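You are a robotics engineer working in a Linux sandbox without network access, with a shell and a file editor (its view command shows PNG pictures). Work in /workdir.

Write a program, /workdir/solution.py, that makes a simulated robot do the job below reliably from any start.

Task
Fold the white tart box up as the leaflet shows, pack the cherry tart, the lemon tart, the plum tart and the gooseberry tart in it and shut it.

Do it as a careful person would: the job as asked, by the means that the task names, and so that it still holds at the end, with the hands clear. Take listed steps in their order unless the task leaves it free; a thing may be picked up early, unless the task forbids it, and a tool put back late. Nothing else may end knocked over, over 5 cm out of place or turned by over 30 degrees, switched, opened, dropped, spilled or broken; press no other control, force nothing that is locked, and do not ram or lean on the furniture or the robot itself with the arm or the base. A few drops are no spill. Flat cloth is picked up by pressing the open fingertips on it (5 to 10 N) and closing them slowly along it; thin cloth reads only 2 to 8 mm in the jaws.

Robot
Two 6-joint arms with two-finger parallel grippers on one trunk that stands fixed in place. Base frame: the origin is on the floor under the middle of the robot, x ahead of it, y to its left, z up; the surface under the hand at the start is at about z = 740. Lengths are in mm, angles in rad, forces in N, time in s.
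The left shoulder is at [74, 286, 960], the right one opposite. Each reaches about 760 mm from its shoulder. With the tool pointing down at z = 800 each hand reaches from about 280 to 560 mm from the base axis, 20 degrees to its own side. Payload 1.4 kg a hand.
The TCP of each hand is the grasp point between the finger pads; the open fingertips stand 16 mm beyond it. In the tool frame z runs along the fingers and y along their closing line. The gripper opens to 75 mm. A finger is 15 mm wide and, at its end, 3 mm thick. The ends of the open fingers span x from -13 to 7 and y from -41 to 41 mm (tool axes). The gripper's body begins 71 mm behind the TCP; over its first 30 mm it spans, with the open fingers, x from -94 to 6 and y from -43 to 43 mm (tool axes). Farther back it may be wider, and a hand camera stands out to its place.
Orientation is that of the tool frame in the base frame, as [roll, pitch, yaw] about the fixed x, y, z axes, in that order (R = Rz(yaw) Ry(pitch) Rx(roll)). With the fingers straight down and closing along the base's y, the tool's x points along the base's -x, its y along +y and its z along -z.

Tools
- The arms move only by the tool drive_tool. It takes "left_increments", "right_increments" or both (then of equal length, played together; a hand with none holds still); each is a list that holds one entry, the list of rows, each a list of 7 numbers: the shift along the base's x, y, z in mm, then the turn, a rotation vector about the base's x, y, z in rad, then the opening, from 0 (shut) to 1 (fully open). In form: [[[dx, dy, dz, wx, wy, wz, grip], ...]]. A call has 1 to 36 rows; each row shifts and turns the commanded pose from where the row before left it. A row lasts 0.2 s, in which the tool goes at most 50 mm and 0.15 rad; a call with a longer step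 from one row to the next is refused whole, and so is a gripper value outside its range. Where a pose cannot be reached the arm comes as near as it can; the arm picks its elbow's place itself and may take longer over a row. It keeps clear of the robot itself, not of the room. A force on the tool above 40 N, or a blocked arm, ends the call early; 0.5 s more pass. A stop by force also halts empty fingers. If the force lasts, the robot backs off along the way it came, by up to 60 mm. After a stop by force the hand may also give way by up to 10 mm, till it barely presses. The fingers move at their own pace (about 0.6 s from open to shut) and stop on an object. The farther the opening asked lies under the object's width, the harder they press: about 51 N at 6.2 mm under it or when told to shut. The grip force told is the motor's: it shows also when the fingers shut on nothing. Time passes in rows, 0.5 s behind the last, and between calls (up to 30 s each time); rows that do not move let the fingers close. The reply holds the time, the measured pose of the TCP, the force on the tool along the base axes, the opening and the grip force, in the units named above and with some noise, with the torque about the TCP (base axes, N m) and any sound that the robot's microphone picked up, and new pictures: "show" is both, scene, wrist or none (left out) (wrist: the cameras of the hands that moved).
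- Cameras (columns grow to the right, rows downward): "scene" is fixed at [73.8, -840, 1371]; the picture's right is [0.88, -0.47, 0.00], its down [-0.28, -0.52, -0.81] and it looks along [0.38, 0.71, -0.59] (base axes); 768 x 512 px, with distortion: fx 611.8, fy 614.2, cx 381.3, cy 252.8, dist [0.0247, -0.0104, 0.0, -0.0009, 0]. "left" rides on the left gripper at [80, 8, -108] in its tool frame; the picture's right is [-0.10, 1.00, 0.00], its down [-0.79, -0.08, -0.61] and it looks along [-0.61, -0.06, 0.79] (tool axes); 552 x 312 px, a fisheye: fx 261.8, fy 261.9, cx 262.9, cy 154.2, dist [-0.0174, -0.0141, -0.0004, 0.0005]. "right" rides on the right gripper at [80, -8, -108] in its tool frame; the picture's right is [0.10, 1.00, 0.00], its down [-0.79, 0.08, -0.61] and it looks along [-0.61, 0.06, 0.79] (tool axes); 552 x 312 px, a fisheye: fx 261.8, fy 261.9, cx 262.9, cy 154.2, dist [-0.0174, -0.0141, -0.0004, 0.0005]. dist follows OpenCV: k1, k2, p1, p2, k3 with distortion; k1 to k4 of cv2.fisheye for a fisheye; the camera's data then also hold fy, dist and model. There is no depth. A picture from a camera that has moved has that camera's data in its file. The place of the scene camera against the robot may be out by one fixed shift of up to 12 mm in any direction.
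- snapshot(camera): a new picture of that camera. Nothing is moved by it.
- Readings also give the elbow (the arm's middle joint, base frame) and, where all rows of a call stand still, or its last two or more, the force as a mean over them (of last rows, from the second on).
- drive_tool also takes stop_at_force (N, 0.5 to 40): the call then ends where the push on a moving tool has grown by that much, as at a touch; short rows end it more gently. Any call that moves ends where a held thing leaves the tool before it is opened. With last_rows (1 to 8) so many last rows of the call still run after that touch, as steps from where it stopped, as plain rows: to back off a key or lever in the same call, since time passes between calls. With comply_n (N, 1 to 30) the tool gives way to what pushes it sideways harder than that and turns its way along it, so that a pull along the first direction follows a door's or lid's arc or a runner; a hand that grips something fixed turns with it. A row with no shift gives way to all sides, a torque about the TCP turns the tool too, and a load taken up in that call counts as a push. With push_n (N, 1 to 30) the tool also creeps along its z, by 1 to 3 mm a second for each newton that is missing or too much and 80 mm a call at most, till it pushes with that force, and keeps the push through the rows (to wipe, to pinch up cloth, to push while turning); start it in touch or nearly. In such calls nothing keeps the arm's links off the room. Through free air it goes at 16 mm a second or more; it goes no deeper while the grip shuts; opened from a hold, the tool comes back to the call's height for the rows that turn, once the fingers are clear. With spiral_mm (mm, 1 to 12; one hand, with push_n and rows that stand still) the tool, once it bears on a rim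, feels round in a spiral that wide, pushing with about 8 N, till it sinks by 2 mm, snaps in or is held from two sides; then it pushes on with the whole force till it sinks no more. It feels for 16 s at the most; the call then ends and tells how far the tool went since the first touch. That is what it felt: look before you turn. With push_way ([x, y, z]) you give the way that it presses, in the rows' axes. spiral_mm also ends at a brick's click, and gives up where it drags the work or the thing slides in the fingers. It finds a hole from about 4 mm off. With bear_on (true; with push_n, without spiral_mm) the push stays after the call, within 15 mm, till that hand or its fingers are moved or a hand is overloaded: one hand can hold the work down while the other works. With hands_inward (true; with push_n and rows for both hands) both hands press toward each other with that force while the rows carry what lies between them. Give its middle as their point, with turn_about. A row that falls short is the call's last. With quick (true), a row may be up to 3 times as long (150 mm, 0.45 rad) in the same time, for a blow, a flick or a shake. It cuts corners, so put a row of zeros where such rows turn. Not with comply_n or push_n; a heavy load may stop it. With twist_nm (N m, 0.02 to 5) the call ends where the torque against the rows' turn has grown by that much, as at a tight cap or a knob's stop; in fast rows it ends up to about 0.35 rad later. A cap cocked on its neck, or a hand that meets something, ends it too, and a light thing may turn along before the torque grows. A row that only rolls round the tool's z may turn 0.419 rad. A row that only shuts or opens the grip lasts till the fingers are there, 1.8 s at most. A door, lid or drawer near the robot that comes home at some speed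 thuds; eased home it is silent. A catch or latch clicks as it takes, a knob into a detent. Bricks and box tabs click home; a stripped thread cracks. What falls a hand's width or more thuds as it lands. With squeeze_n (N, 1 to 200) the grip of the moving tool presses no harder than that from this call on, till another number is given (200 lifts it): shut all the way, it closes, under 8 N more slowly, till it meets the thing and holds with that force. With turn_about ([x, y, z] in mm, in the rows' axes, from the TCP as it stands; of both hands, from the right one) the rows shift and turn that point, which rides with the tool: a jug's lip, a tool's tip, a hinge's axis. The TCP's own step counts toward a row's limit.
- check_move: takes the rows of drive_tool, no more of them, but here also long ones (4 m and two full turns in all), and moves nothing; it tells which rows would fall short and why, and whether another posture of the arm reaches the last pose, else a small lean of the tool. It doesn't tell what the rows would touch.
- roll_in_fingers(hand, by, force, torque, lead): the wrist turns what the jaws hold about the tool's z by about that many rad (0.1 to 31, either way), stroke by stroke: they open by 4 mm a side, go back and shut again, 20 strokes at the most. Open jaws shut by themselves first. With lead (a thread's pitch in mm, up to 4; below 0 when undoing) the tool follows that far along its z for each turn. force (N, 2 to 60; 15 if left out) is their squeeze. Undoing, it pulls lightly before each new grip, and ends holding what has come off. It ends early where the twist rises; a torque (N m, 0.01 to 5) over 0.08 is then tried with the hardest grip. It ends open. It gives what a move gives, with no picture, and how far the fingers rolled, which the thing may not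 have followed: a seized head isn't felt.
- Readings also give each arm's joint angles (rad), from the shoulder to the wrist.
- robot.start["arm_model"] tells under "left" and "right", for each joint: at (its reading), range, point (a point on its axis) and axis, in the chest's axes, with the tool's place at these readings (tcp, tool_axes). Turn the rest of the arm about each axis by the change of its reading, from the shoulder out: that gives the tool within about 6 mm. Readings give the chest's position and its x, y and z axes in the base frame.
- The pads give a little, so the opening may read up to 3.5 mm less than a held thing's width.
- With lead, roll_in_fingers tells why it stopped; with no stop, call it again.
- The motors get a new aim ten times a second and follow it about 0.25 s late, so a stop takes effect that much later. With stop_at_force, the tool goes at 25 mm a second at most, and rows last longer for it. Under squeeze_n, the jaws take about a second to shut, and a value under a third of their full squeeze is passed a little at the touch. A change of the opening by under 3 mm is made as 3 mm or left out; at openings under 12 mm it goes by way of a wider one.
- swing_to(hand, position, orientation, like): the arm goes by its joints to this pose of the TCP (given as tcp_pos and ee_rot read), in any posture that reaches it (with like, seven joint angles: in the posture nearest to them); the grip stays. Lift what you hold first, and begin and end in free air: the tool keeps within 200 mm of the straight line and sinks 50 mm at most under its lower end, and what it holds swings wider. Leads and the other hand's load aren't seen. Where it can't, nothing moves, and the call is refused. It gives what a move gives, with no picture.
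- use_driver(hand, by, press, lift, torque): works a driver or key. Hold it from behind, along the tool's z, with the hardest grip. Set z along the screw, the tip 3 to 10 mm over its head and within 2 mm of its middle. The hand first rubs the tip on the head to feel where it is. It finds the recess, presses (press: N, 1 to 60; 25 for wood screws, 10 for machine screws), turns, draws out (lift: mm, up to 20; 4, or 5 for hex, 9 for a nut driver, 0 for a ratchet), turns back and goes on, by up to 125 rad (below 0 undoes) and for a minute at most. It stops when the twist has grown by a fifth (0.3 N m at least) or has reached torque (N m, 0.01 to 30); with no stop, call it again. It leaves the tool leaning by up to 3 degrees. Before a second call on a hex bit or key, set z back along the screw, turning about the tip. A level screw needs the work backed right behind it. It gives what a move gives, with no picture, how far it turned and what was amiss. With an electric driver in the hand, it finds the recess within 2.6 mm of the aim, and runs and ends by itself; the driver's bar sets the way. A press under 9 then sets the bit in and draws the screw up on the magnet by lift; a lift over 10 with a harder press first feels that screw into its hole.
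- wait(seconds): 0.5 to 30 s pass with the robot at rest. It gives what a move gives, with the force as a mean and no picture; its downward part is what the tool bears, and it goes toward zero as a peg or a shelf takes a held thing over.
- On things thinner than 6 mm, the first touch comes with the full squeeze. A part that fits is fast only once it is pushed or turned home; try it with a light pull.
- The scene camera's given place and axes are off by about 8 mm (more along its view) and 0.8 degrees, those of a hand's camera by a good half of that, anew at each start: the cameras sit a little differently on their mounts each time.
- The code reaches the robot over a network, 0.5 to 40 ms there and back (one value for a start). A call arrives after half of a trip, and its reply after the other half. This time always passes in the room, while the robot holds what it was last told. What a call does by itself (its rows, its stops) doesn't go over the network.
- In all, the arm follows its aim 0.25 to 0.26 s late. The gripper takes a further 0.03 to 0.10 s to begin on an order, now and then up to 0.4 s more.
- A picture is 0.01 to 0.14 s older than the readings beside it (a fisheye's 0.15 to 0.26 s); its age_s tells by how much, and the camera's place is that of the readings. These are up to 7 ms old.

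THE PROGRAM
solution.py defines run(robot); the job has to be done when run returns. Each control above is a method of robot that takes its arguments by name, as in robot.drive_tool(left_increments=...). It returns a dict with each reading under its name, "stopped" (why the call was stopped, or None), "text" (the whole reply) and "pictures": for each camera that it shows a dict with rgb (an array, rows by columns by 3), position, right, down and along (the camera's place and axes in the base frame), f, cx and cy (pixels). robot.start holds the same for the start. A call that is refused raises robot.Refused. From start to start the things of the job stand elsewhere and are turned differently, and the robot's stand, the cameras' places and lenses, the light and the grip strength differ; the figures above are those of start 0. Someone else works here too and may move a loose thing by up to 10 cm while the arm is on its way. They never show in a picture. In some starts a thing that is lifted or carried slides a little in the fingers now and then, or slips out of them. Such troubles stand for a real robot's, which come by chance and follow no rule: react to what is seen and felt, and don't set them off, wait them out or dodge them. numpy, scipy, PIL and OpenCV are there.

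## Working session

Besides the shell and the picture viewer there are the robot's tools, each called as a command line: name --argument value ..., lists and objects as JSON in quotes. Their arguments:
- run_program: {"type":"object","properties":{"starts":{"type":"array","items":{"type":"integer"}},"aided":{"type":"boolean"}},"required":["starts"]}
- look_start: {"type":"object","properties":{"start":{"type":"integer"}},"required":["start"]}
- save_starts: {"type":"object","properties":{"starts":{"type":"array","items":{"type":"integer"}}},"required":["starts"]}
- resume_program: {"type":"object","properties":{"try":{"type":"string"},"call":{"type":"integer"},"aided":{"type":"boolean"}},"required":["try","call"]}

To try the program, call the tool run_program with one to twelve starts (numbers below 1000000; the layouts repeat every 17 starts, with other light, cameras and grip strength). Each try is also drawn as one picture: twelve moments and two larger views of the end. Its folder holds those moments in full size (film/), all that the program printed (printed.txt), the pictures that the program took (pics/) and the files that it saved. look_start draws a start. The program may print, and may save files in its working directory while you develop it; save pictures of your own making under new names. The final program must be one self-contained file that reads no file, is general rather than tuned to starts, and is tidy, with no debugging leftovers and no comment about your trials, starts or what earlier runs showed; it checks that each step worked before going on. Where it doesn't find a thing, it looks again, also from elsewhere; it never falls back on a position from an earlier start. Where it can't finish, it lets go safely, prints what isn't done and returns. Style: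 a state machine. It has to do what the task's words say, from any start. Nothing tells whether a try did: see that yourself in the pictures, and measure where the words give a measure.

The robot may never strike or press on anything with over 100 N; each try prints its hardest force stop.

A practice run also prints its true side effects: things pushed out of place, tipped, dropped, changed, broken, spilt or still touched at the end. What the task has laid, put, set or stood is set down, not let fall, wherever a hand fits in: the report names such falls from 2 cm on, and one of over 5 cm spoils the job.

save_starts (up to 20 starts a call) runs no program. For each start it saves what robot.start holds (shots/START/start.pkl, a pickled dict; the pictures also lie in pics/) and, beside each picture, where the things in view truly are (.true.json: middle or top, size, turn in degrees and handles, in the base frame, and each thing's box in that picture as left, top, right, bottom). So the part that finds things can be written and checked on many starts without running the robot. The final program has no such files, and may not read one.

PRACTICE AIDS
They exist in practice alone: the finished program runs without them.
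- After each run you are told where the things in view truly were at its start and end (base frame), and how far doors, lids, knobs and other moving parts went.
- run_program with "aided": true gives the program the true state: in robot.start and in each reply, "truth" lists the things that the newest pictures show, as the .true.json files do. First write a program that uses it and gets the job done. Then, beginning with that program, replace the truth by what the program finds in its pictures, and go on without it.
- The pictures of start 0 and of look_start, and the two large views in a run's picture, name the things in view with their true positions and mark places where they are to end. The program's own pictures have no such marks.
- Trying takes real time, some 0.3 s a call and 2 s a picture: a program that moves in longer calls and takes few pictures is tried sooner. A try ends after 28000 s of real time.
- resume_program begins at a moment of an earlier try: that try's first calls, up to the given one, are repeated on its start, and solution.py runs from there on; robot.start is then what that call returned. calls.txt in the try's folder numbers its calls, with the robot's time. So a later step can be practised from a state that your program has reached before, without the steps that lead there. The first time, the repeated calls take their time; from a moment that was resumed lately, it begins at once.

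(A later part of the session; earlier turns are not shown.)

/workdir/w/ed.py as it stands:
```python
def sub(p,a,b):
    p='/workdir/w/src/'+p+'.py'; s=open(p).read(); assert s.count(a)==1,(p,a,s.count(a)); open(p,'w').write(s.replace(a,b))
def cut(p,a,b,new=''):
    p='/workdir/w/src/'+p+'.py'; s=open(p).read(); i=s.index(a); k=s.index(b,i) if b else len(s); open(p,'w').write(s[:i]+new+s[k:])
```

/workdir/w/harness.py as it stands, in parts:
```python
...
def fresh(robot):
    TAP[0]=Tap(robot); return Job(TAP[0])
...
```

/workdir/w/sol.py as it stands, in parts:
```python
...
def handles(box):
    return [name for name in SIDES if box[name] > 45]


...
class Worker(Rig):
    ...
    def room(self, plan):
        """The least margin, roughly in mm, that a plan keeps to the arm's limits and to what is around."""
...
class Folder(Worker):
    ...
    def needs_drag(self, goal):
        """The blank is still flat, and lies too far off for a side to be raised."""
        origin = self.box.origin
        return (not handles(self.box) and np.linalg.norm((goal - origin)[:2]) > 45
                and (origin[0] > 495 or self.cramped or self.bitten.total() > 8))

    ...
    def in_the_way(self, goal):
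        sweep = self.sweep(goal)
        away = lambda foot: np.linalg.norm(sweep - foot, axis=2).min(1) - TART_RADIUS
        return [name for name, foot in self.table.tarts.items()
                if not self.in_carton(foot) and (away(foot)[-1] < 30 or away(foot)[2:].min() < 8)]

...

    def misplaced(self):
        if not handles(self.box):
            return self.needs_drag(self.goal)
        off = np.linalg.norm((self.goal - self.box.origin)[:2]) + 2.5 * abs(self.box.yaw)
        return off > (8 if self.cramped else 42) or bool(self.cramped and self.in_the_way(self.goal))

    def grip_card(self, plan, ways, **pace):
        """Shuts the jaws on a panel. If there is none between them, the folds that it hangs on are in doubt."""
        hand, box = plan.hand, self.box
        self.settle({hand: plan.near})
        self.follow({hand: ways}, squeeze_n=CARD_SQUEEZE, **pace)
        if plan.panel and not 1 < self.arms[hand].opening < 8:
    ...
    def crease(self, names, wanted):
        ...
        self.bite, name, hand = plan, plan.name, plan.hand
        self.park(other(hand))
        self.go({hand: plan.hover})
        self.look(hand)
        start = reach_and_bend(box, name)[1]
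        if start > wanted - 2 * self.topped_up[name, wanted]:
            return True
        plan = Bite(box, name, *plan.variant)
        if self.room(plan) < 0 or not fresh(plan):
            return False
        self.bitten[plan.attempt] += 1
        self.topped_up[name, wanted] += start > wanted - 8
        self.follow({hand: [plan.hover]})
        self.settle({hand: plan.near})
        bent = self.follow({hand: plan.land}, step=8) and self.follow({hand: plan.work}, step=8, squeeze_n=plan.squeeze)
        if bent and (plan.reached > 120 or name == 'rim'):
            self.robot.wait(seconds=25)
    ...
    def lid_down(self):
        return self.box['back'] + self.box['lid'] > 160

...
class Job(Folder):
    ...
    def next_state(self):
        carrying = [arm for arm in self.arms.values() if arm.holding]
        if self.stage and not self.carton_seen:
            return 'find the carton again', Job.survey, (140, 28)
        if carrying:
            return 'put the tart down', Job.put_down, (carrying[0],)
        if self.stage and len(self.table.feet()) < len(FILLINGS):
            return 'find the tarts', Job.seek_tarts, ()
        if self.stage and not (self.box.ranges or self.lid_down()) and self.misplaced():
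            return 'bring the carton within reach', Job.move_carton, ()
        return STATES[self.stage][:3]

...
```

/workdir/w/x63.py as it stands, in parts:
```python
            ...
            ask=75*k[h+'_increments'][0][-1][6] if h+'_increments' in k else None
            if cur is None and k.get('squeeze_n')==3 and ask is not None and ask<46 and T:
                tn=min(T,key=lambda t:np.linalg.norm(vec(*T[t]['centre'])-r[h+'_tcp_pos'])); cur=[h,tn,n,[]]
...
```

```bash
cd /workdir/w; export OMP_NUM_THREADS=1 OPENBLAS_NUM_THREADS=1; cat > e_tmp.py <<'E'
from ed import *
sub('f_steps','''    def misplaced(self):
        if not handles(self.box):
            return self.needs_drag(self.goal)
        off = np.linalg.norm((self.goal - self.box.origin)[:2]) + 2.5 * abs(self.box.yaw)
        return off > (8 if self.cramped else 42) or bool(self.cramped and self.in_the_way(self.goal))
''','''    def misplaced(self):
        """The carton is far from its place, or off it and cramped, or so near the table's edge that a push would tip it."""
        box, inland = self.box, self.table.from_edge
        if box.ranges or self.lid_down():
            return False
        if not handles(box):
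            return self.needs_drag(self.goal)
        off = np.linalg.norm((self.goal - box.origin)[:2]) + 2.5 * abs(box.yaw)
        return (off > (8 if self.cramped else 42) or bool(self.cramped and self.in_the_way(self.goal))
                or box['back'] < 10 and inland(box.origin) < min(83, inland(self.goal) - 9))
''')
sub('f_steps',"if self.stage and not (self.box.ranges or self.lid_down()) and self.misplaced():","if self.stage and self.misplaced():")
sub('f_steps',"if self.room(plan) < 0 or not fresh(plan):","if self.room(plan) < 0 or not fresh(plan) or self.misplaced():")
E
python e_tmp.py; for n in 10 11; do python dry2.py $n 2>&1 | grep -E '!call|NO PLAN|UPSET|Stopped|Error|dry done|NO ROUTE|folded|reach' | cut -c1-160 | head; done; python lg.py 128 | cut -c1-190 | head -70
```

```text
#70 t0 bring the carton within reach
The box is folded, packed and shut.
10 dry done 696 calls 5252 rows 51 s
#64 t0 bring the carton within reach
The box is folded, packed and shut.
11 dry done 663 calls 5033 rows 71 s
128_start238 find S1*4 MOVE FS*5 NS ear*4 in*5 MOVE fr lock FW*4 NW*5 fl*4 ba lid pack*4 TARTS pack shut*3 minq 0.55
   [FS] #135 >> row 23 (left hand): the arm was blocked
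   [fr] #358 l q0.66/0.66/0.29 d(-6 +15 +2.4) fr=27/27 in=67/60! FS=78/79
   [lock] #375 l q0.67 d(-5 +16 +2.4) in=67/60! FS=92/92
   [lid] #571 >>  the left forearm leant on something, up to 4 N
   [lid] #573 >>  the left forearm leant on something, up to 4 N
   [lid] #581 l q0.72/0.72/0.72/0.72 d(-1 +13 +2.5) ba=44/36! li=?/18
   ... 3 more
    [('C', '(30 -35 z12)'), ('L', '(35 25 z12)'), ('P', '(-36 26 z12)'), ('G', '(-37 -40 z12)')]
    The box is folded, packed and shut.
128_start239 find S1*4 MOVE*2 FS*6 NS*2 ear*4 in*6 MOVE*2 fr lock FW*4 NW*5 fl*4 ba lid pack*5 shut*3 minq 0.51
   [FW] #510 >> row 15 (right hand): the held thing left the tool
   [lid] #654 l q0.68/0.70/0.70/0.72 d(-5 +5 +0.8) ba=44/36! li=?/19
    [('C', '(-34 -43 z12)'), ('L', '(33 28 z12)'), ('P', '(32 -38 z12)'), ('G', '(-33 23 z12)')]
    The box is folded, packed and shut.
128_start240 find S1*6 MOVE*3 FS*5 NS*2 ear*4 in*5 fr lock FW*5 NW*6 fl*5 ba lid REFIND lid pack*4 shut*3 minq 0.42
   [S1] #72 l q0.69 d(+0 +1 +0.4) NS=14/2!
   [fr] #433 l q0.68/0.68/0.31 d(+0 +1 -0.6) fr=28/28 ri=1/7 in=64/56!
   [lock] #440 r q0.81 d(+2 +2 -0.5) ri=1/7 in=64/56!
   [lock] #450 l q0.75 d(+4 -0 -0.5) ri=1/7 in=64/56! NS=91/91
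   [lock] #473 >> row 2 (left hand): the held thing left the tool
   [lock] #478 >> row 4 (left hand): the held thing left the tool
   ... 38 more
    [('C', '(-32 -36 z12)'), ('L', '(37 27 z12)'), ('P', '(-31 25 z12)'), ('G', '(36 -39 z12)')]
    The box is folded, packed and shut.
128_start241 find S1*4 MOVE*2 FS*4 NS ear*4 in*6 MOVE fr lock FW*5 NW*4 fl*5 ba lid pack*5 shut*3 minq 0.54
   [lock] #411 >> row 1 (left hand): the held thing left the tool
   [lock] #414 >> row 4 (left hand): the held thing left the tool
   [FW] #472 r q0.77 d(+3 +8 +1.8) FW=99/90!
   [NW] #476 r q0.83 d(+4 +10 +1.8) NS=89/89 FW=99/91!
   [NW] #483 r q0.74 d(+5 +8 +2.1) NW=17/19 FW=99/92!
    [('C', '(35 -40 z12)'), ('L', '(37 26 z12)'), ('P', '(-33 -40 z12)'), ('G', '(-31 26 z12)')]
    The box is folded, packed and shut.
128_start242 find MOVE*3 S1*4 MOVE FS*4 NS*2 ear*4 in*9 MOVE fr lock FW*5 NW*4 fl*4 ba lid pack*6 shut*3 minq 0.54
   [fr] #497 l q0.74/0.74/0.71 d(+4 -8 -1.5) fr=28/27 ri=-1/6! in=68/60! NW=0/3
   [lock] #504 r q0.82 d(+6 -8 -1.6) ri=-1/6! in=68/60!
   [lock] #512 l q0.76 d(+7 -8 -1.7) ri=-1/7! in=68/59! NS=92/92
   [lock] #536 >> row 2 (left hand): the held thing left the tool
   [lock] #549 l q0.82 d(+7 -9 -2.4) fr=89/89 ri=88/81! in=91/99! FS=89/90
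   [NW] #602 r q0.78 d(+8 -12 -1.6) in=91/99!
   ... 22 more
    [('C', '(-28 23 z12)'), ('L', '(33 22 z12)'), ('P', '(-33 -37 z12)'), ('G', '(37 -40 z12)')]
    The box is folded, packed and shut.
128_start243 find S1*7 MOVE*2 REFIND FS*8 NS*2 ear*4 in*5 MOVE fr lock FW*5 NW*5 fl*5 ba lid pack*5 shut*3 minq 0.54
   [MOVE] #170 l FAIL0.44 d(+0 +13 +2.0)
   [MOVE] #170 l FAIL0.41 d(+0 +3 +2.0)
   [MOVE] UPSET in look < carry_carton < move_carton < advance
   [FS] #231 >> row 24 (left hand): the arm was blocked
   [lock] #529 >> row 1 (left hand): the held thing left the tool
   [lock] #531 >> row 5 (left hand): the held thing left the tool
   ... 4 more
    [('C', '(-31 27 z12)'), ('L', '(-32 -40 z12)'), ('P', '(34 29 z12)'), ('G', '(37 -40 z12)')]
    The box is folded, packed and shut.
128_start244 find S1*5 MOVE*2 FS NS*6 ear*4 in*6 MOVE REFIND fr lock FW*5 NW*4 fl*4 ba lid pack*3 REFIND PUT pack shut*3 minq 0.51
   [MOVE] #389 l FAIL0.42 d(+5 +5 +1.0) in=86/80
   [MOVE] #389 l FAIL0.41 d(+5 -5 +1.0) in=86/80
   [MOVE] UPSET in look < carry_carton < move_carton < advance
   [NW] #540 r q0.81 d(+4 +2 +1.5) NW=15/23!
   [NW] #561 r q0.61 d(+7 -0 +0.4) NW=90/99!
   [fl] #565 r q0.71 d(+7 +3 +0.8) NW=90/99!
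   ... 9 more
    [('C', '(36 29 z12)'), ('L', '(-34 -37 z12)'), ('P', '(-31 27 z12)'), ('G', '(33 -36 z12)')]
    The box is folded, packed and shut.
128_start245 find S1*5 MOVE*2 FS*6 NS ear*4 in*8 fr lock FW*6 NW*5 fl*5 ba lid pack*4 shut*3 minq 0.55
   [FW] #498 >> row 15 (right hand): the arm was blocked 
   [FW] #512 >> row 21 (right hand): the arm was blocked
   [lid] #663 >>  the left forearm leant on something, up to 6 N
   [lid] #665 >>  the left forearm leant on something, up to 6 N
   [shut] #908 l q0.90/0.89/0.89 d(+4 -5 -1.0) in=94/99 li=93/91 fl=87/96! NFE=90/97! FFE=90/83
    [('C', '(32 21 z12)'), ('L', '(35 -39 z12)'), ('P', '(-28 -36 z12)'), ('G', '(-33 23 z12)')]
```

```bash
cd /workdir/w; export OMP_NUM_THREADS=1 OPENBLAS_NUM_THREADS=1; sed -i "s/k.get('squeeze_n')==3/k.get('squeeze_n') in (3,2.6)/" x56.py x63.py; python x63.py 128 | cut -c1-200; python x56.py 128 | awk '{print $6}' | sort | tr '\n' ' '; python x64.py 128 | cut -c1-150
```

```text
128s238 711 l che  [0 w44.1 g3.8 dz-10 t0] [3 w19.6 g0.1 dz-40 t0 STOP] [4 w0.0 g18.8 dz-40 t0] [5 w0.0 g19.2 dz-40 t0] [6 w0.0 g18.8 dz-40 t0] [7 w0.0 g19.3 dz-40 t0] [8 w0.0 g19.0 dz-40 t0]
128s240 753 l lem  [0 w44.5 g10.1 dz-6 t0] [1 w43.2 g4.7 dz-6 t0]
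128s243 854 l che  [0 w40.7 g6.4 dz-8 t0] [1 w40.7 g6.4 dz-8 t0]
128s245 114 r plu  [0 w42.8 g6.8 dz-10 t0]
w40.7 w42.8 w43.0 w43.1 w43.1 w43.2 w43.5 w43.6 w43.8 w43.9 w44.1 w44.1 w44.5 w44.8 w45.2 w46.1 w46.1 w46.1 w46.2 w46.2 w46.2 w46.3 w46.3 w46.3 w46.4 w46.4 w46.4 w46.4 w46.4 w46.4 w46.5 w46.5 w46.5 w46.5 w46.5 w46.6 w46.6 w46.6 w46.7 w46.8 w47.2 w47.2 w47.4 w47.5 w47.5 w47.5 w47.5 w47.5 w47.6 w47.6 w47.6 w47.6 w47.6 w47.6 w47.6 w47.6 w47.6 w47.6 w47.7 w47.8 128s238 fl 94,93 ba 94,93 lid 89,93 pre 89,93,89,89 est 93,94 lid94 
128s239 fl 90,86 ba 90,86 lid 88,86 pre 88,86,89,89 est 91,87 lid92 
128s240 fl 93,88 ba 93,88 lid 92,88 pre 92,88,89,89 est 93,89 lid93 
128s241 fl 91,99 ba 91,98 lid 86,98 pre 86,98,89,89 est 87,97 lid92 
128s242 fl 91,98 ba 91,98 lid 91,98 pre 91,98,89,89 est 92,99 lid92 
128s243 fl 96,96 ba 96,96 lid 90,96 pre 90,96,89,89 est 96,95 lid93 
128s244 fl 90,96 ba 90,96 lid 90,96 pre 90,96,89,89 est 98,96 lid92 
128s245 fl 94,97 ba 94,97 lid 89,97 pre 89,97,89,89 est 94,98 lid93 
128s246 fl 94,93 ba 94,92 lid 90,92 pre 90,92,89,89 est 95,91 lid88 
128s247 fl 94,97 ba 94,97 lid 89,97 pre 89,97,89,89 est 94,98 lid93 
128s248 fl 91,97 ba 91,97 lid 88,97 pre 88,97,89,89 est 91,98 lid93 
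```

```bash
cd /workdir/w; ls; wc -l src/*.py; cat ../solution.py | head -40
```

```text
__pycache__
base.py
blank.png
build.py
cm.py
coll.pkl
d1.txt
d2.txt
dev.py
devrun.py
dr.py
dry.py
dry2.py
e1.py
e2.py
e_tmp.py
ed.py
f0.txt
f1.txt
f2.py
feas.py
feas2.py
fitc.py
fitc2.out
fitc2.py
fitc3.py
fm.py
fr.py
fw.py
fw2.py
fw3.py
g1.py
g2.py
g3.py
geo.py
harness.py
harness_old.py
hist.py
kin.py
leaf.png
lg.py
m.png
m1.png
m2.png
mont.py
o1.txt
o2.txt
o_old.txt
ops.py
ops2.py
ov.py
p1.py
p2.py
p3.py
pnp.pkl
pr.py
q1.pkl
q1.py
q2.py
r207.py
sol.py
src
src_old1
src_old10
src_old11
src_old12
src_old2
src_old3
src_old4
src_old5
src_old6
src_old7
src_old8
src_old9
t1.py
t10.py
t11.py
t12.py
t13.py
t14.py
t15.py
t16.py
t17.py
t18.py
t2.py
t20.py
t21.py
t22.py
t23.py
t3.py
t4.py
t5.py
t6.py
t7.py
t8.py
t9.py
top.py
tr.py
ts.py
ts2.py
ups.py
vis.py
x1.py
x10.py
x11.py
x12.py
x13.py
x14.py
x14_092.pkl
x14_093.pkl
x15.py
x16.py
x17.py
x2.py
x20.py
x21.py
x22.py
x23.py
x24.py
x25.py
x26.py
x27.py
x28.py
x29.py
x3.py
x30.py
x31.py
x32.py
x33.py
x34.py
x35.pkl
x35.py
x36.py
x37.py
x38.py
x38_103.pkl
x38_111.pkl
x39.py
x4.py
x40.py
x41.py
x42.py
x43.py
x44.py
x5.py
x50.py
x51.py
x52.py
x53.py
x54.py
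x55.py
x56.py
x57.py
x58.py
x59.py
x6.py
x60.py
x61.py
x62.py
x63.py
x64.py
x65.py
x66.py
x67.py
x7.py
x8.py
x9.py
   229 src/a_arm.py
   498 src/b_see.py
   131 src/b_table.py
   121 src/c_move.py
   516 src/d_plan.py
   275 src/e_job.py
   624 src/f_steps.py
  2394 total
import sys; sys.path.insert(0,'/workdir/w')
from harness import *
def run(robot):
    j=fresh(robot); j.work(); finish(j)
```

```bash
cd /workdir/w; cat src/e_job.py
```

```text
# ---------------------------------------------------------------- planning and looking

def gap(a, b):
    """The least distance between the hulls of the two arms, each in several postures."""
    return (cdist(a.reshape(-1, 3), b.reshape(-1, 3))
            - np.tile(HULL_RADIUS, len(a))[:, None] - np.tile(HULL_RADIUS, len(b))).min()


def beyond(*parts):
    return np.linalg.norm(np.maximum(parts, 0), axis=0)


CARD_SQUEEZE, TART_SQUEEZE = 28, 2.6
TART_HOLD = 1  # Jaws that are told this keep the grip they have, and don't go after a tart that slides.
TRAVEL_HEIGHTS, CARRY_HEIGHTS = (110, 165, 220, 275), (48, 85)
APPROACHES = ([[spot] for spot in ((0, 150), (90, 150), (-90, 150), (150, 30), (-150, 30), (175, -30))]
              + [[(u, -250), (u, v)] for u in (150, 175, 200, 225, -150, -175) for v in (-90, -20)])
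CARTON_LOOKOUTS = ((400, 190), (340, 230), (440, 170))
TABLE_LOOKOUTS = ((350, 200, -10, -20), (260, 300, 0, -20), (450, 380, 0, 20), (400, 230, -10, 0),
                  (350, 420, 15, -20), (480, 250, 0, 30), (380, 300, -25, 10))


class Worker(Rig):
    """Chooses among plans, travels between them, and looks for the carton and the tarts."""

    def __init__(self, robot):
        super().__init__(robot)
        self.carton_seen = False
        self.cramped = False
        self.false_alarms = 0
        self.rounds = 0
        self.dropped = {}

    def clearance(self, arm, hulls, touched=(), tart=None):
        """The least distance from an arm in these postures to its shoulder, the leaflet, the tarts and the carton."""
        x, y, z = np.moveaxis(hulls, -1, 0)
        gaps = [self.table.from_leaflet(hulls) + 15,
                beyond(np.hypot(x - arm.root[0], y - arm.root[1]) - 62, 860 - z) + 99 * (HULL_LINK > 0),
                z - TABLE + 99 * (HULL[:, 5] != 0) + 8]
        gaps += [beyond(np.hypot(x - foot[0], y - foot[1]) - TART_RADIUS, z - foot[2] - TART_HEIGHT) + 6
                 for name, foot in self.table.feet().items() if name != tart]
        return min((np.array(gaps) - HULL_RADIUS).min(), self.box.gap(hulls, touched))

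    def room(self, plan):
        """The least margin, roughly in mm, that a plan keeps to the arm's limits and to what is around."""
        arm, least, hulls, told = self.arms[plan.hand], 40, [], []
        for way in plan.ways():
            q, torque, room = arm.solve(way)
            pins = way.force[2] < -4 and way.at[2] < TABLE + 15
            least = min(least, room, self.table.from_edge(way.at) - 9 if pins else room)
            if least < 0:
                return least
            hulls.append(arm.hull(q, way.opening))
            told += [arm.hull(arm.told(q, torque), way.opening)] if torque.any() else []
        plan.hulls = np.array(hulls + told)
        trunk = beyond(plan.hulls[..., 0] - 170, np.abs(plan.hulls[..., 2] - 825) - 40) - HULL_RADIUS
        return min(least, trunk.min(), self.clearance(arm, np.array(hulls), plan.touched, getattr(plan, 'tart', None)))

    def ranked(self, plans):
        return sorted((x for x in ((self.room(p), p) for p in plans) if x[0] > 0), key=lambda x: -x[0])

    def accept(self, options, enough):
        """The best option of the first group that has one with room enough, or else the best of all."""
        most, best = 0, None
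        for group in options:
            most, best = max([(most, best)] + list(group), key=lambda x: x[0])
            if most > enough:
                break
        if not best:
            self.cramped = True
            raise Upset
        return best

    def choose(self, groups, enough=12):
        return self.accept((self.ranked(group) for group in groups), enough)

    def choose_pair(self, helpers, groups, enough=12):
        """Plans for a helping hand and a working hand that leave room for each other."""
        helping = functools.cache(lambda hand: self.ranked(helpers(hand)))
        return self.accept(([(min(room, spare, gap(helper.hulls, plan.hulls)), (helper, plan))
                             for room, plan in self.ranked(group)[:6] for spare, helper in helping(other(plan.hand))]
                            for group in groups), enough)

    def above(self, hand, way, height):
        """The way point lifted to a height, and drawn back as far as the arm needs for that."""
        way = way._replace(at=way.at + Z * max(0, TABLE + height - way.at[2]), force=np.zeros(3))
        inward = unit((self.arms[hand].root - way.at) * (1, 1, 0))
        for back, lean in sorted(itertools.product(range(0, 130, 10), range(0, 41, 4)), key=lambda x: x[0] + 3 * x[1]):
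            drawn = way._replace(at=way.at + back * inward, R=turn(np.cross(Z, inward), lean) @ way.R)
            if self.arms[hand].solve(drawn)[2] > 6:
                return drawn
        return way

    def passage(self, hand, start, goal):
        """The two ends of a swing that is high enough to clear the carton."""
        arm, options = self.arms[hand], []
        for height in TRAVEL_HEIGHTS:
            ends = [self.above(hand, way, height) for way in (start, goal)]
            hulls = [arm.hull(q, OPEN) for q in np.linspace(*(arm.solve(way)[0] for way in ends), 14)]
            options.append((self.box.gap(np.array(hulls), ()), ends))
            if options[-1][0] > 32:
                break
        return max(options, key=lambda x: x[0])[1]

    def go(self, goals):
        now = {h: self.arms[h].here(goals[h].point) for h in goals}
        if any(np.linalg.norm(now[h].at - g.at) > 45 or np.linalg.norm(rotvec(now[h].R @ g.R.T)) > 0.5
               for h, g in goals.items()):
            ends = {h: self.passage(h, now[h], g) for h, g in goals.items()}
            self.follow({h: [ends[h][0]] for h in goals})
            self.swing({h: ends[h][1] for h in goals})
        laden = any(arm.holding for arm in self.arms.values())
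        self.follow({h: [g, g] for h, g in goals.items()}, squeeze_n=TART_HOLD if laden else 200)

    def routes(self, hand, goal, height):
        """Routes at this height: to a place on the table, or to the carton's side and only there up and over it."""
        start = self.arms[hand].here(goal.point)
        low = lambda way: self.above(hand, way._replace(at=way.at * (1, 1, 0)), height)
        if not self.in_carton(goal.at):
            yield Route(hand, [start, low(start), low(goal), goal])
        for spots, yaw in itertools.product(APPROACHES, range(-90, 121, 30)):
            vias = [low(start._replace(at=self.box.at(*spot, 0), R=turn(Z, yaw) @ start.R)) for spot in spots]
            for share in (0, 0.3):
                top = self.above(hand, blend(vias[-1], goal, share), min(goal.at[2] - TABLE, 118))
                yield Route(hand, [start, low(start), *vias, top, goal])

    def carry(self, hand, goals):
        """Takes a tart to the last of these goals, by the lowest and shortest route that keeps well off everything."""
        feet = list(self.table.feet().values())
        things = np.vstack([self.box.marks()] + [foot + TART_HEIGHT * Z for foot in feet])
        width, half = TART_RADIUS * np.repeat((1, 2), (len(OWNER), len(feet))), TART_HEIGHT / 2
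        heights, most, best = CARRY_HEIGHTS * (not self.in_carton(self.arms[hand].tcp)), 4, None
        for route in (route for height in heights for goal in goals
                      for route in sorted(self.routes(hand, goal, height), key=lambda route: route.length)):
            line = route.line()
            inland = self.table.from_edge(line)
            away = beyond(cdist(line[:, :2], things[:, :2]) - width, np.abs(line[:, 2:] - half - things[:, 2]) - half).min()
            if inland.min() > min(30, inland[0], inland[-1]) - 1 and 2 * away > most + 3:
                room = self.room(route)
                margin = room > 0 and min(2 * away, 15 + 3 * room, self.box.gap(route.hulls, ()))
                if margin > most + 3:
                    most, best = margin, route
            if most > 25:
                break
        if best:
            self.follow({hand: best.corners + goals[-1:]})

    def park(self, *hands):
        goals = {h: Way(vec(290, 400 * arm.side, 960), ori(0, 10), OPEN) for h, arm in self.arms.items()
                 if h in hands and (arm.tcp[2] < 950 or arm.tcp[1] * arm.side < 350)}
        if goals:
            self.go(goals)

    def open_up(self, *hands):
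        """Opens the jaws where they are, so that they take no card along."""
        self.follow({h: [self.arms[h].here()._replace(opening=max(AJAR, self.arms[h].asked))] * 4 for h in hands})

    def withdraw(self):
        """Lifts the hands off whatever they are at."""
        self.open_up(*HANDS)
        self.follow({h: [self.above(h, arm.here(), 110)] for h, arm in self.arms.items()})

    def release(self, plan, step=12):
        """Takes a hand off its work, whatever stops it on the way."""
        if not self.follow({plan.hand: plan.leave}, step=step):
            self.open_up(plan.hand)
            self.back_off({plan.hand: plan.leave[-1]})

    def back_off(self, goals):
        """Takes hands that were stopped into free air, and finds out where their commands stand."""
        self.swing(goals)
        self.settle(goals)

    def lookout(self, hand, x, y, yaw, pitch):
        arm = self.arms[hand]
        for height in (200, 250, 300):
            way = self.above(hand, Way(vec(x, y, TABLE), ori(yaw * arm.side, pitch), OPEN), height)
            if self.box.gap(arm.hull(arm.solve(way)[0], OPEN)[None], ()) > 60:
                break
        return way

    def look(self, hand):
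        """Finds the carton in a picture; upsets the step if it is not about where it was thought to be.

        The oftener it was missed and then found unmoved, the poorer a picture of it will do.
        """
        box, view = self.box, self.view(hand)
        before = copy.copy(box)
        if not box.see_carton(hand, view, GOOD_FIT - 0.2 * self.false_alarms):
            box.search({hand: view}, 70, 16)
            if not box.see_carton(hand, view, CLEAR_FIT):
                box.origin, box.R = before.origin, before.R
                self.carton_seen = False
        if not self.carton_seen or np.linalg.norm(box.origin - before.origin) > 30 or abs(box.yaw - before.yaw) > 10:
            raise Upset
        return view

    def survey(self, reach, twist):
        """Finds the carton anew, from high up and with every hand that is free."""
        box, arms = self.box, {h: arm for h, arm in self.arms.items() if not arm.holding}
        for x, y in CARTON_LOOKOUTS:
            self.go({h: self.lookout(h, x, box.at(0, -60, 0)[1] + y * arm.side, -10, 0) for h, arm in arms.items()})
            views, before = {h: self.view(h) for h in arms}, copy.copy(box)
            box.search(views, reach, twist)
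            self.carton_seen = any([box.see_carton(h, views[h]) for h in arms])
            if self.carton_seen:
                unmoved = np.linalg.norm(box.origin - before.origin) < 8 and abs(box.yaw - before.yaw) < 3
                self.false_alarms = unmoved * (self.false_alarms + 1)
                return self.park(*arms)
            box.origin, box.R = before.origin, before.R
        raise Trouble('the carton is not to be seen')

    def find_tarts(self, chart=False):
        """Looks over the table from more and more places, until all tarts that are not packed have been seen.

        One that has left the jaws may lie face down near there; a fair view of its filling counts for more than that.
        """
        table, best = self.table, {}
        wanted = [name for name in FILLINGS if name not in table.packed]
        aside, self.rounds = (0, 1, -1)[self.rounds % 3], self.rounds + 1
        table.upturned.clear()
        for count, (x, y, yaw, pitch) in enumerate(TABLE_LOOKOUTS):
            self.go({h: self.lookout(h, x, (y + 45 * abs(aside)) * a.side, yaw + 20 * aside, pitch)
                     for h, a in self.arms.items()})
            for hand in HANDS:
                view = self.view(hand)
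                if chart:
                    table.chart(hand, view)
                for name in wanted:
                    sightings = [(*table.match(hand, view, name, vec(480, 0, TABLE), 620), False)]
                    if name in self.dropped:
                        foot, score = table.match(hand, view, None, self.dropped[name], 220)
                        sightings.append((foot, 0.12 + 0.4 * score, True))
                    for foot, score, upturned in sightings:
                        if score > best.get(name, (0.4,))[0]:
                            best[name] = score, foot, upturned
            if count >= 3 * chart and len(best) == len(wanted) and min(seen[0] for seen in best.values()) > 0.65:
                break
        table.tarts = {name: foot for name, (_, foot, _) in best.items()}
        table.upturned = {name for name, (_, _, upturned) in best.items() if upturned}
        self.park(*HANDS)

    def spot_tart(self, hand, name):
        """Finds a tart near its known place in a new picture; gives how far it was from there."""
        table, view = self.table, self.view(hand)
        before = table.tarts.pop(name)
        foot, score = table.match(hand, view, name, before, 130)
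        shift = np.linalg.norm(foot - before)
        if score < (0.15 if shift < 25 else 0.7 if name in table.upturned else 0.4):
            raise Upset
        table.tarts[name] = foot
        if name in table.upturned:
            self.dropped[name] = foot
        return shift

    def in_carton(self, foot):
        return np.abs((foot - self.box.origin) @ self.box.R)[:2].max() < 75

    def count_packed(self, hand, view):
        """Notes which tarts stand in their slots, and where the others in the carton are.

        They may stand farther from their slots once no more room is needed for another.
        """
        box, table, spots = self.box, self.table, {}
        for name in FILLINGS:
            foot, score = table.match(hand, view, name, box.at(0, 0, CARD), 75)
            if score > 0.28 and self.in_carton(foot):
                table.packed.pop(name, None)
                table.tarts[name], spots[name] = foot, (foot - box.origin) @ box.R
        for name, spot in spots.items():
            if cdist([spot], SLOTS).min() < (12 if len(spots) == len(FILLINGS) else 9):
                table.packed[name] = spot
                del table.tarts[name]
```

```bash
cd /workdir/w; cat src/f_steps.py | sed -n 1,330p
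```

```text
# ---------------------------------------------------------------- the steps

DRAG_SHARE = 0.6
TOUCH = 2.3
LOCKED = {'front': (90, 2), 'rim': (81, 2), 'inner': (99, 2), 'near side': (89, 2), 'far side': (89, 2),
          'near front ear': (90, 2), 'far front ear': (90, 2)}
SPRUNG = [{'front': (front, 6), 'rim': (rim, 3), 'inner': (inner, 6)}
          for front in (18, 34, 52) for rim, inner in ((3, 33), (5, 58), (36, 72))]
TUCKED = {'back': (87, 2), 'lid': (85, 4), 'flap': (93, 3)}
OPEN_LIDS = [{'back': (back, 7), 'lid': (lid, 7), 'flap': (flap, 8)}
             for back in (28, 44, 60, 75) for lid in (14, 30, 46, 62) for flap in (50, 78)]


class Folder(Worker):
    """The steps of the job. Each makes one attempt, and tells whether the step is seen to be done."""

    def __init__(self, robot):
        super().__init__(robot)
        self.goal = None
        self.bite, self.bitten, self.topped_up = None, Counter(), Counter()
        self.presses = self.lid_presses = 0
        self.tucked = False
        self.grasp_pitch, self.shifts = 0, Counter()

    def find_things(self):
        box = self.box
        self.survey(200, 44)
        for hand, v in (('right', -150), ('left', 20)):
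            self.park(other(hand))
            for yaw, height in ((25, 110), (-15, 60)):
                way = Way(box.at(-30, v, height), box.R @ ori(yaw * self.arms[hand].side, 10), OPEN)
                self.go({hand: self.above(hand, way, height)})
                box.see_carton(hand, self.view(hand))
        self.find_tarts(chart=True)
        nearest = np.clip(self.table.edge + 92, 369, 416)
        self.goal = min((vec(nearest + x, y, TABLE) for x in range(0, 34, 11) for y in range(-25, 36, 15)), key=self.drawback)
        return True

    def needs_drag(self, goal):
        """The blank is still flat, and lies too far off for a side to be raised."""
        origin = self.box.origin
        return (not handles(self.box) and np.linalg.norm((goal - origin)[:2]) > 45
                and (origin[0] > 495 or self.cramped or self.bitten.total() > 8))

    def sweep(self, goal):
        """The carton's edges on its way to a place, where it stands square to the robot. A drag does not turn it."""
        box, unturned = self.box, DRAG_SHARE * self.needs_drag(goal)
        return np.array([box.moved(k * (goal - box.origin), -np.interp(k, (unturned, 1), (0, box.yaw))).marks()
                         for k in np.linspace(0, 1, 12)])

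    def in_the_way(self, goal):
        sweep = self.sweep(goal)
        away = lambda foot: np.linalg.norm(sweep - foot, axis=2).min(1) - TART_RADIUS
        return [name for name, foot in self.table.tarts.items()
                if not self.in_carton(foot) and (away(foot)[-1] < 30 or away(foot)[2:].min() < 8)]

    def drawback(self, goal):
        """What speaks against working at a place: the arms' reach, the leaflet and the tarts."""
        return (abs(goal[0] - 380) / 15 + max(0, goal[0] - 402) / 5 + abs(goal[1] - 5) / 30 + len(self.in_the_way(goal))
                + max(0, 50 - self.table.from_leaflet(self.sweep(goal)[-1]).min()) / 8)

    def misplaced(self):
        """The carton is far from its place, or off it and cramped, or so near the table's edge that a push would tip it."""
        box, inland = self.box, self.table.from_edge
        if box.ranges or self.lid_down():
            return False
        if not handles(box):
            return self.needs_drag(self.goal)
        off = np.linalg.norm((self.goal - box.origin)[:2]) + 2.5 * abs(box.yaw)
        return (off > (8 if self.cramped else 42) or bool(self.cramped and self.in_the_way(self.goal))
                or box['back'] < 10 and inland(box.origin) < min(83, inland(self.goal) - 9))

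    def grip_card(self, plan, ways, **pace):
        """Shuts the jaws on a panel. If there is none between them, the folds that it hangs on are in doubt."""
        hand, box = plan.hand, self.box
        self.settle({hand: plan.near})
        self.follow({hand: ways}, squeeze_n=CARD_SQUEEZE, **pace)
        if plan.panel and not 1 < self.arms[hand].opening < 8:
            self.follow({hand: [plan.near] * 3 + [plan.hover]}, step=12)
            for fold in FOLDS:
                if fold.index in PANELS[plan.panel].chain and not (self.locked() and fold.name in LOCKED):
                    box.expect(fold.name, box[fold.name], 10, (max(box[fold.name] - 45, 0), 105))
            raise Upset

    def lead(self, plan, seconds):
        """Takes a panel in the jaws, leads it on, and holds it there till its crease has set."""
        self.grip_card(plan, plan.take)
        self.follow({plan.hand: plan.work}, step=10)
        self.robot.wait(seconds=seconds)
        self.release(plan)

    def move_carton(self):
        """Sets aside a tart that is in the way or, once none is, slides the carton to its place."""
        for name in self.in_the_way(self.goal)[:1]:
            return self.move_tart(name, self.asides)
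        return self.carry_carton() if handles(self.box) else self.drag_blank()

    def drag_blank(self):
        box = self.box
        shift = DRAG_SHARE * (self.goal - box.origin) * (1, 1, 0)
        plan = self.choose(drags(box, shift))
        hand = plan.hand
        self.park(other(hand))
        self.go({hand: plan.hover._replace(opening=OPEN)})
        self.look(hand)
        plan = Drag(box, shift, *plan.variant)
        self.grip_card(plan, plan.take, step=6)
        self.push_along(hand, plan.work, 11)
        box.origin = box.origin + shift - self.arms[hand].shortfall(plan.work[-1])[0] * (1, 1, 0)
        self.release(plan)
        box.loosen(shift=10, yaw=4)
        self.cramped = False
        self.look(hand)

    def carry_carton(self):
        box = self.box
        plan = self.choose(carries(box, self.goal))
        hand = plan.hand
        self.park(other(hand))
        self.go({hand: plan.hover})
        self.look(hand)
        plan = Carry(box, self.goal, *plan.variant)
        self.follow({hand: [plan.hover, blend(plan.near, plan.hover, 0.6)]})
        self.grip_card(plan, plan.take)
        self.follow({hand: plan.work}, step=10, twist=0.04)
        self.settle({hand: plan.work[-1]})
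        self.release(plan, 15)
        box.origin, box.R = self.goal + (box.origin[2] - TABLE) * Z, turn(Z, -box.yaw) @ box.R
        box.loosen(shift=8, yaw=4, folds=1)
        self.cramped = False
        self.look(hand)

    def crease(self, names, wanted):
        """Bites a panel over, unless it already stands up by itself.

        A bite that gains nothing gives way to another, and a panel that stays just short is let be in the end.
        """
        box, plan = self.box, self.bite
        plan = Bite(box, plan.name, *plan.variant) if plan and plan.name in names else None
        fresh = lambda plan: self.bitten[plan.attempt] < 3 or self.cramped
        if not plan or self.room(plan) < 12 or not fresh(plan):
            plan = self.choose(filter(fresh, group) for group in bites(box, [plan.name] if plan else names))
        self.bite, name, hand = plan, plan.name, plan.hand
        self.park(other(hand))
        self.go({hand: plan.hover})
        self.look(hand)
        start = reach_and_bend(box, name)[1]
        if start > wanted - 2 * self.topped_up[name, wanted]:
            return True
        plan = Bite(box, name, *plan.variant)
        if self.room(plan) < 0 or not fresh(plan) or self.misplaced():
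            return False
        self.bitten[plan.attempt] += 1
        self.topped_up[name, wanted] += start > wanted - 8
        self.follow({hand: [plan.hover]})
        self.settle({hand: plan.near})
        bent = self.follow({hand: plan.land}, step=8) and self.follow({hand: plan.work}, step=8, squeeze_n=plan.squeeze)
        if bent and (plan.reached > 120 or name == 'rim'):
            self.robot.wait(seconds=25)
        if not (bent and self.follow({hand: plan.leave}, step=10, squeeze_n=200)):
            self.back_off({hand: plan.leave[-1]})
        box.loosen(shift=5, yaw=2, folds=0.5)
        rest = max(start, rest_angle(plan.reached))
        if name == 'rim':
            box.expect('rim', 0.1 * rest, 3)
            box.expect('inner', 0.9 * rest, 8, (-3, 0.9 * rest + 18))
        else:
            box.expect(name, rest, 10, (max(start - 27, 0), rest + 18))
        return False

    def raise_side(self, name):
        return self.box[name] > 78 and not self.box.ranges or self.crease([name], 78)

    @contextlib.contextmanager
    def team_up(self, helpers, groups):
        """One hand presses the carton down, and the other comes to where its work begins."""
        box, (hold, plan) = self.box, self.choose_pair(helpers, groups)
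        self.park(plan.hand)
        self.go({hold.hand: hold.hover})
        self.look(hold.hand)
        hold, stood = type(hold)(box, *hold.variant), {name: box[name] for name in hold.touched}
        self.follow({hold.hand: [hold.hover, blend(hold.near, hold.hover, 0.55)]})
        self.grip_card(hold, hold.take, step=6, twist=0.05)
        for name in stood:
            box.expect(name, 90, 2)
        try:
            self.go({plan.hand: plan.hover})
            yield hold, plan
        finally:
            self.release(hold, 15)
            box.loosen(shift=3, yaw=1.5, folds=1)
            for name, angle in stood.items():
                box.expect(name, angle, 3)

    def fold_ear(self, name):
        box = self.box
        if box[name] > 80 and not box.ranges:
            return True
        places = {'left': (40, 112, 170), 'right': (-40, -120, -230)}
        with self.team_up(lambda hand: holds(box, hand, places[hand]), ear_twists(box, name)) as (_, plan):
            hand = plan.hand
            self.look(hand)
            plan = EarTwist(box, name, *plan.variant)
            self.follow({hand: [plan.hover, plan.near._replace(at=plan.near.at + 30 * Z)]})
            self.lead(plan, 20)
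        box.expect(name, 85, 10, (0, 110))
        self.look(hand)
        self.topped_up[name] += 1
        return box[name] > 83 - 3 * self.topped_up[name]

    def lift(self, wall, places):
        """Raises a wall by a panel that hangs on it."""
        box = self.box
        with self.team_up(lambda hand: holds(box, hand, places, 15), lifts(box, wall)) as (_, plan):
            hand = plan.hand
            self.look(hand)
            plan = Lift(box, wall, *plan.variant)
            self.follow({hand: [plan.hover, blend(plan.near, plan.hover, 0.55)]})
            self.lead(plan, 15)
        return plan

    def raise_front(self):
        box = self.box
        if box['front'] < 20:
            rest, inner = self.lift('front', (-30, -50)).rest, box['inner']
            box.guesses = [{'front': (front, 4), 'rim': (box['rim'], 2), 'inner': (bent, 6)} for front, bent in (
                (rest, min(inner, 0.4 * inner + 32)), (rest / 2, inner), (box['front'], inner))]
            self.view_front()
        return box['front'] >= 20

    def view_front(self):
        """Looks at the front wall from outside and above, where its three folds can be told apart."""
        box = self.box
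        self.park('right')
        self.go({'left': self.above('left', Way(box.at(-50, 185, 0), box.R @ turn(X, -42) @ ori(0, -5), OPEN), 100)})
        self.look('left')

    def crease_back(self):
        box = self.box
        if box['back'] < 10:
            plan = self.lift('back', (20, 35))
            wing = plan.panel
            box.expect('back', plan.rest, 8, (0, 48))
            box.expect(wing, box[wing], 8, (box[wing] - 24, box[wing] + 9))
            self.look(plan.hand)
        return box['back'] >= 10

    def lock_front(self):
        """The side that leans out more is held upright, which gives the front wall a firm stop."""
        box = self.box
        if self.locked():
            return True
        sides = [name for name in SIDES if box[name] < min(box[side] for side in SIDES) + 1.5]
        with self.team_up(lambda hand: braces(box, sides, hand), wall_rolls(box)) as (brace, plan):
            hand = plan.hand
            self.look(hand)
            plan = WallRoll(box, *plan.variant)
            if not (self.roll_wall(plan) and self.follow({brace.hand: [brace.ease]}) and self.press_tabs(plan)):
                self.open_up(hand)
                self.back_off({hand: plan.leave[-1]})
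        if self.clicks > 1:
            box.guesses = [LOCKED]
            self.look(hand)
        else:
            box.guesses = [LOCKED] + SPRUNG
            self.view_front()
        return self.locked()

    def locked(self):
        """The front wall stands by itself, and its tabs have clicked or will go no deeper."""
        return self.box['front'] > 80 and (self.clicks > 1 or self.presses > 2)

    def roll_wall(self, plan):
        """Rolls the inner wall down and pinches it, again and again until the hand has sunk right over the wall."""
        hand = plan.hand
        if plan.stand:
            self.clicks = self.presses = 0
        self.follow({hand: [plan.hover._replace(opening=45)] * 2})
        self.settle({hand: plan.near})
        going = self.push_along(hand, plan.stand, 12, squeeze_n=CARD_SQUEEZE)
        for first in (0, 1, 1, 1):
            going = going and self.push_along(hand, plan.roll[first:], 18) and self.insist({hand: plan.pinch}, step=8)
            if self.arms[hand].shortfall(plan.pinch[0])[0][2] > -9:
                break
        return going

    def press_tabs(self, plan):
        """Presses on the rim while the jaws ease their hold on the walls, until both tabs have clicked."""
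        hand = plan.hand
        self.presses += 1
        going = self.insist({hand: plan.tilt}, step=8, twist=0.06)
        for way in plan.press:
            if going and self.clicks < 2:
                going = self.insist({hand: [way] * 5})
        return going and self.insist({hand: plan.tilt[:1]}) and self.insist({hand: plan.leave}, step=12, squeeze_n=200)

    def raise_lid(self):
        box = self.box
        if box['back'] > 34:
            return True
        leaning = lambda hand: [hold for hold in holds(box, hand, (45,), 15) if abs(hold.variant[4]) > 20]
        with self.team_up(leaning, lid_pushes(box, False)) as (_, plan):
            plan = LidPush(box, False, *plan.variant)
            self.follow({plan.hand: [plan.hover, plan.near] + plan.work + [plan.home]}, step=12)
            self.robot.wait(seconds=25)
            self.release(plan, 15)
        box.guesses = [{'back': (back, 7), 'lid': (15, 8)} for back in (44, 54, 32, 18)]
        self.park(plan.hand)
        self.view_inside()
        return box['back'] > 34

    def view_inside(self):
        self.park('right')
        self.go({'left': self.above('left', Way(self.box.at(10, 30, 0), self.box.R @ ori(-60, 0), OPEN), 135)})
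        self.count_packed('left', self.look('left'))

    def asides(self, name, arm, pitch):
        """Ways to set a tart down on bare table, off the carton's path and apart from the other tarts."""
        foot, spots = self.table.tarts[name], self.table.free_spots(50)[::7]
        others = [at for key, at in self.table.tarts.items() if key != name] + [arm.root]
        spots = spots[(cdist(spots, self.sweep(self.goal)[:, ::4].reshape(-1, 3)).min(1) > TART_RADIUS + 55)
                      & (cdist(spots, others).min(1) > 105)]
        reach, easy = np.linalg.norm((spots - arm.root)[:, :2], axis=1), np.interp(pitch, (-28, 0, 60), (270, 400, 490))
        cost = np.linalg.norm(spots - foot, axis=1) + 2 * np.maximum(np.abs(reach - easy) - 50, 0)
        return [plan for spot in spots[np.argsort(cost)[:30:6]] for plan in grasps(spot, name, arm, pitch, OPEN, (0,))]

    def slots(self, name, arm, pitch):
        """Ways to set a tart down in a slot that no other tart is in."""
```

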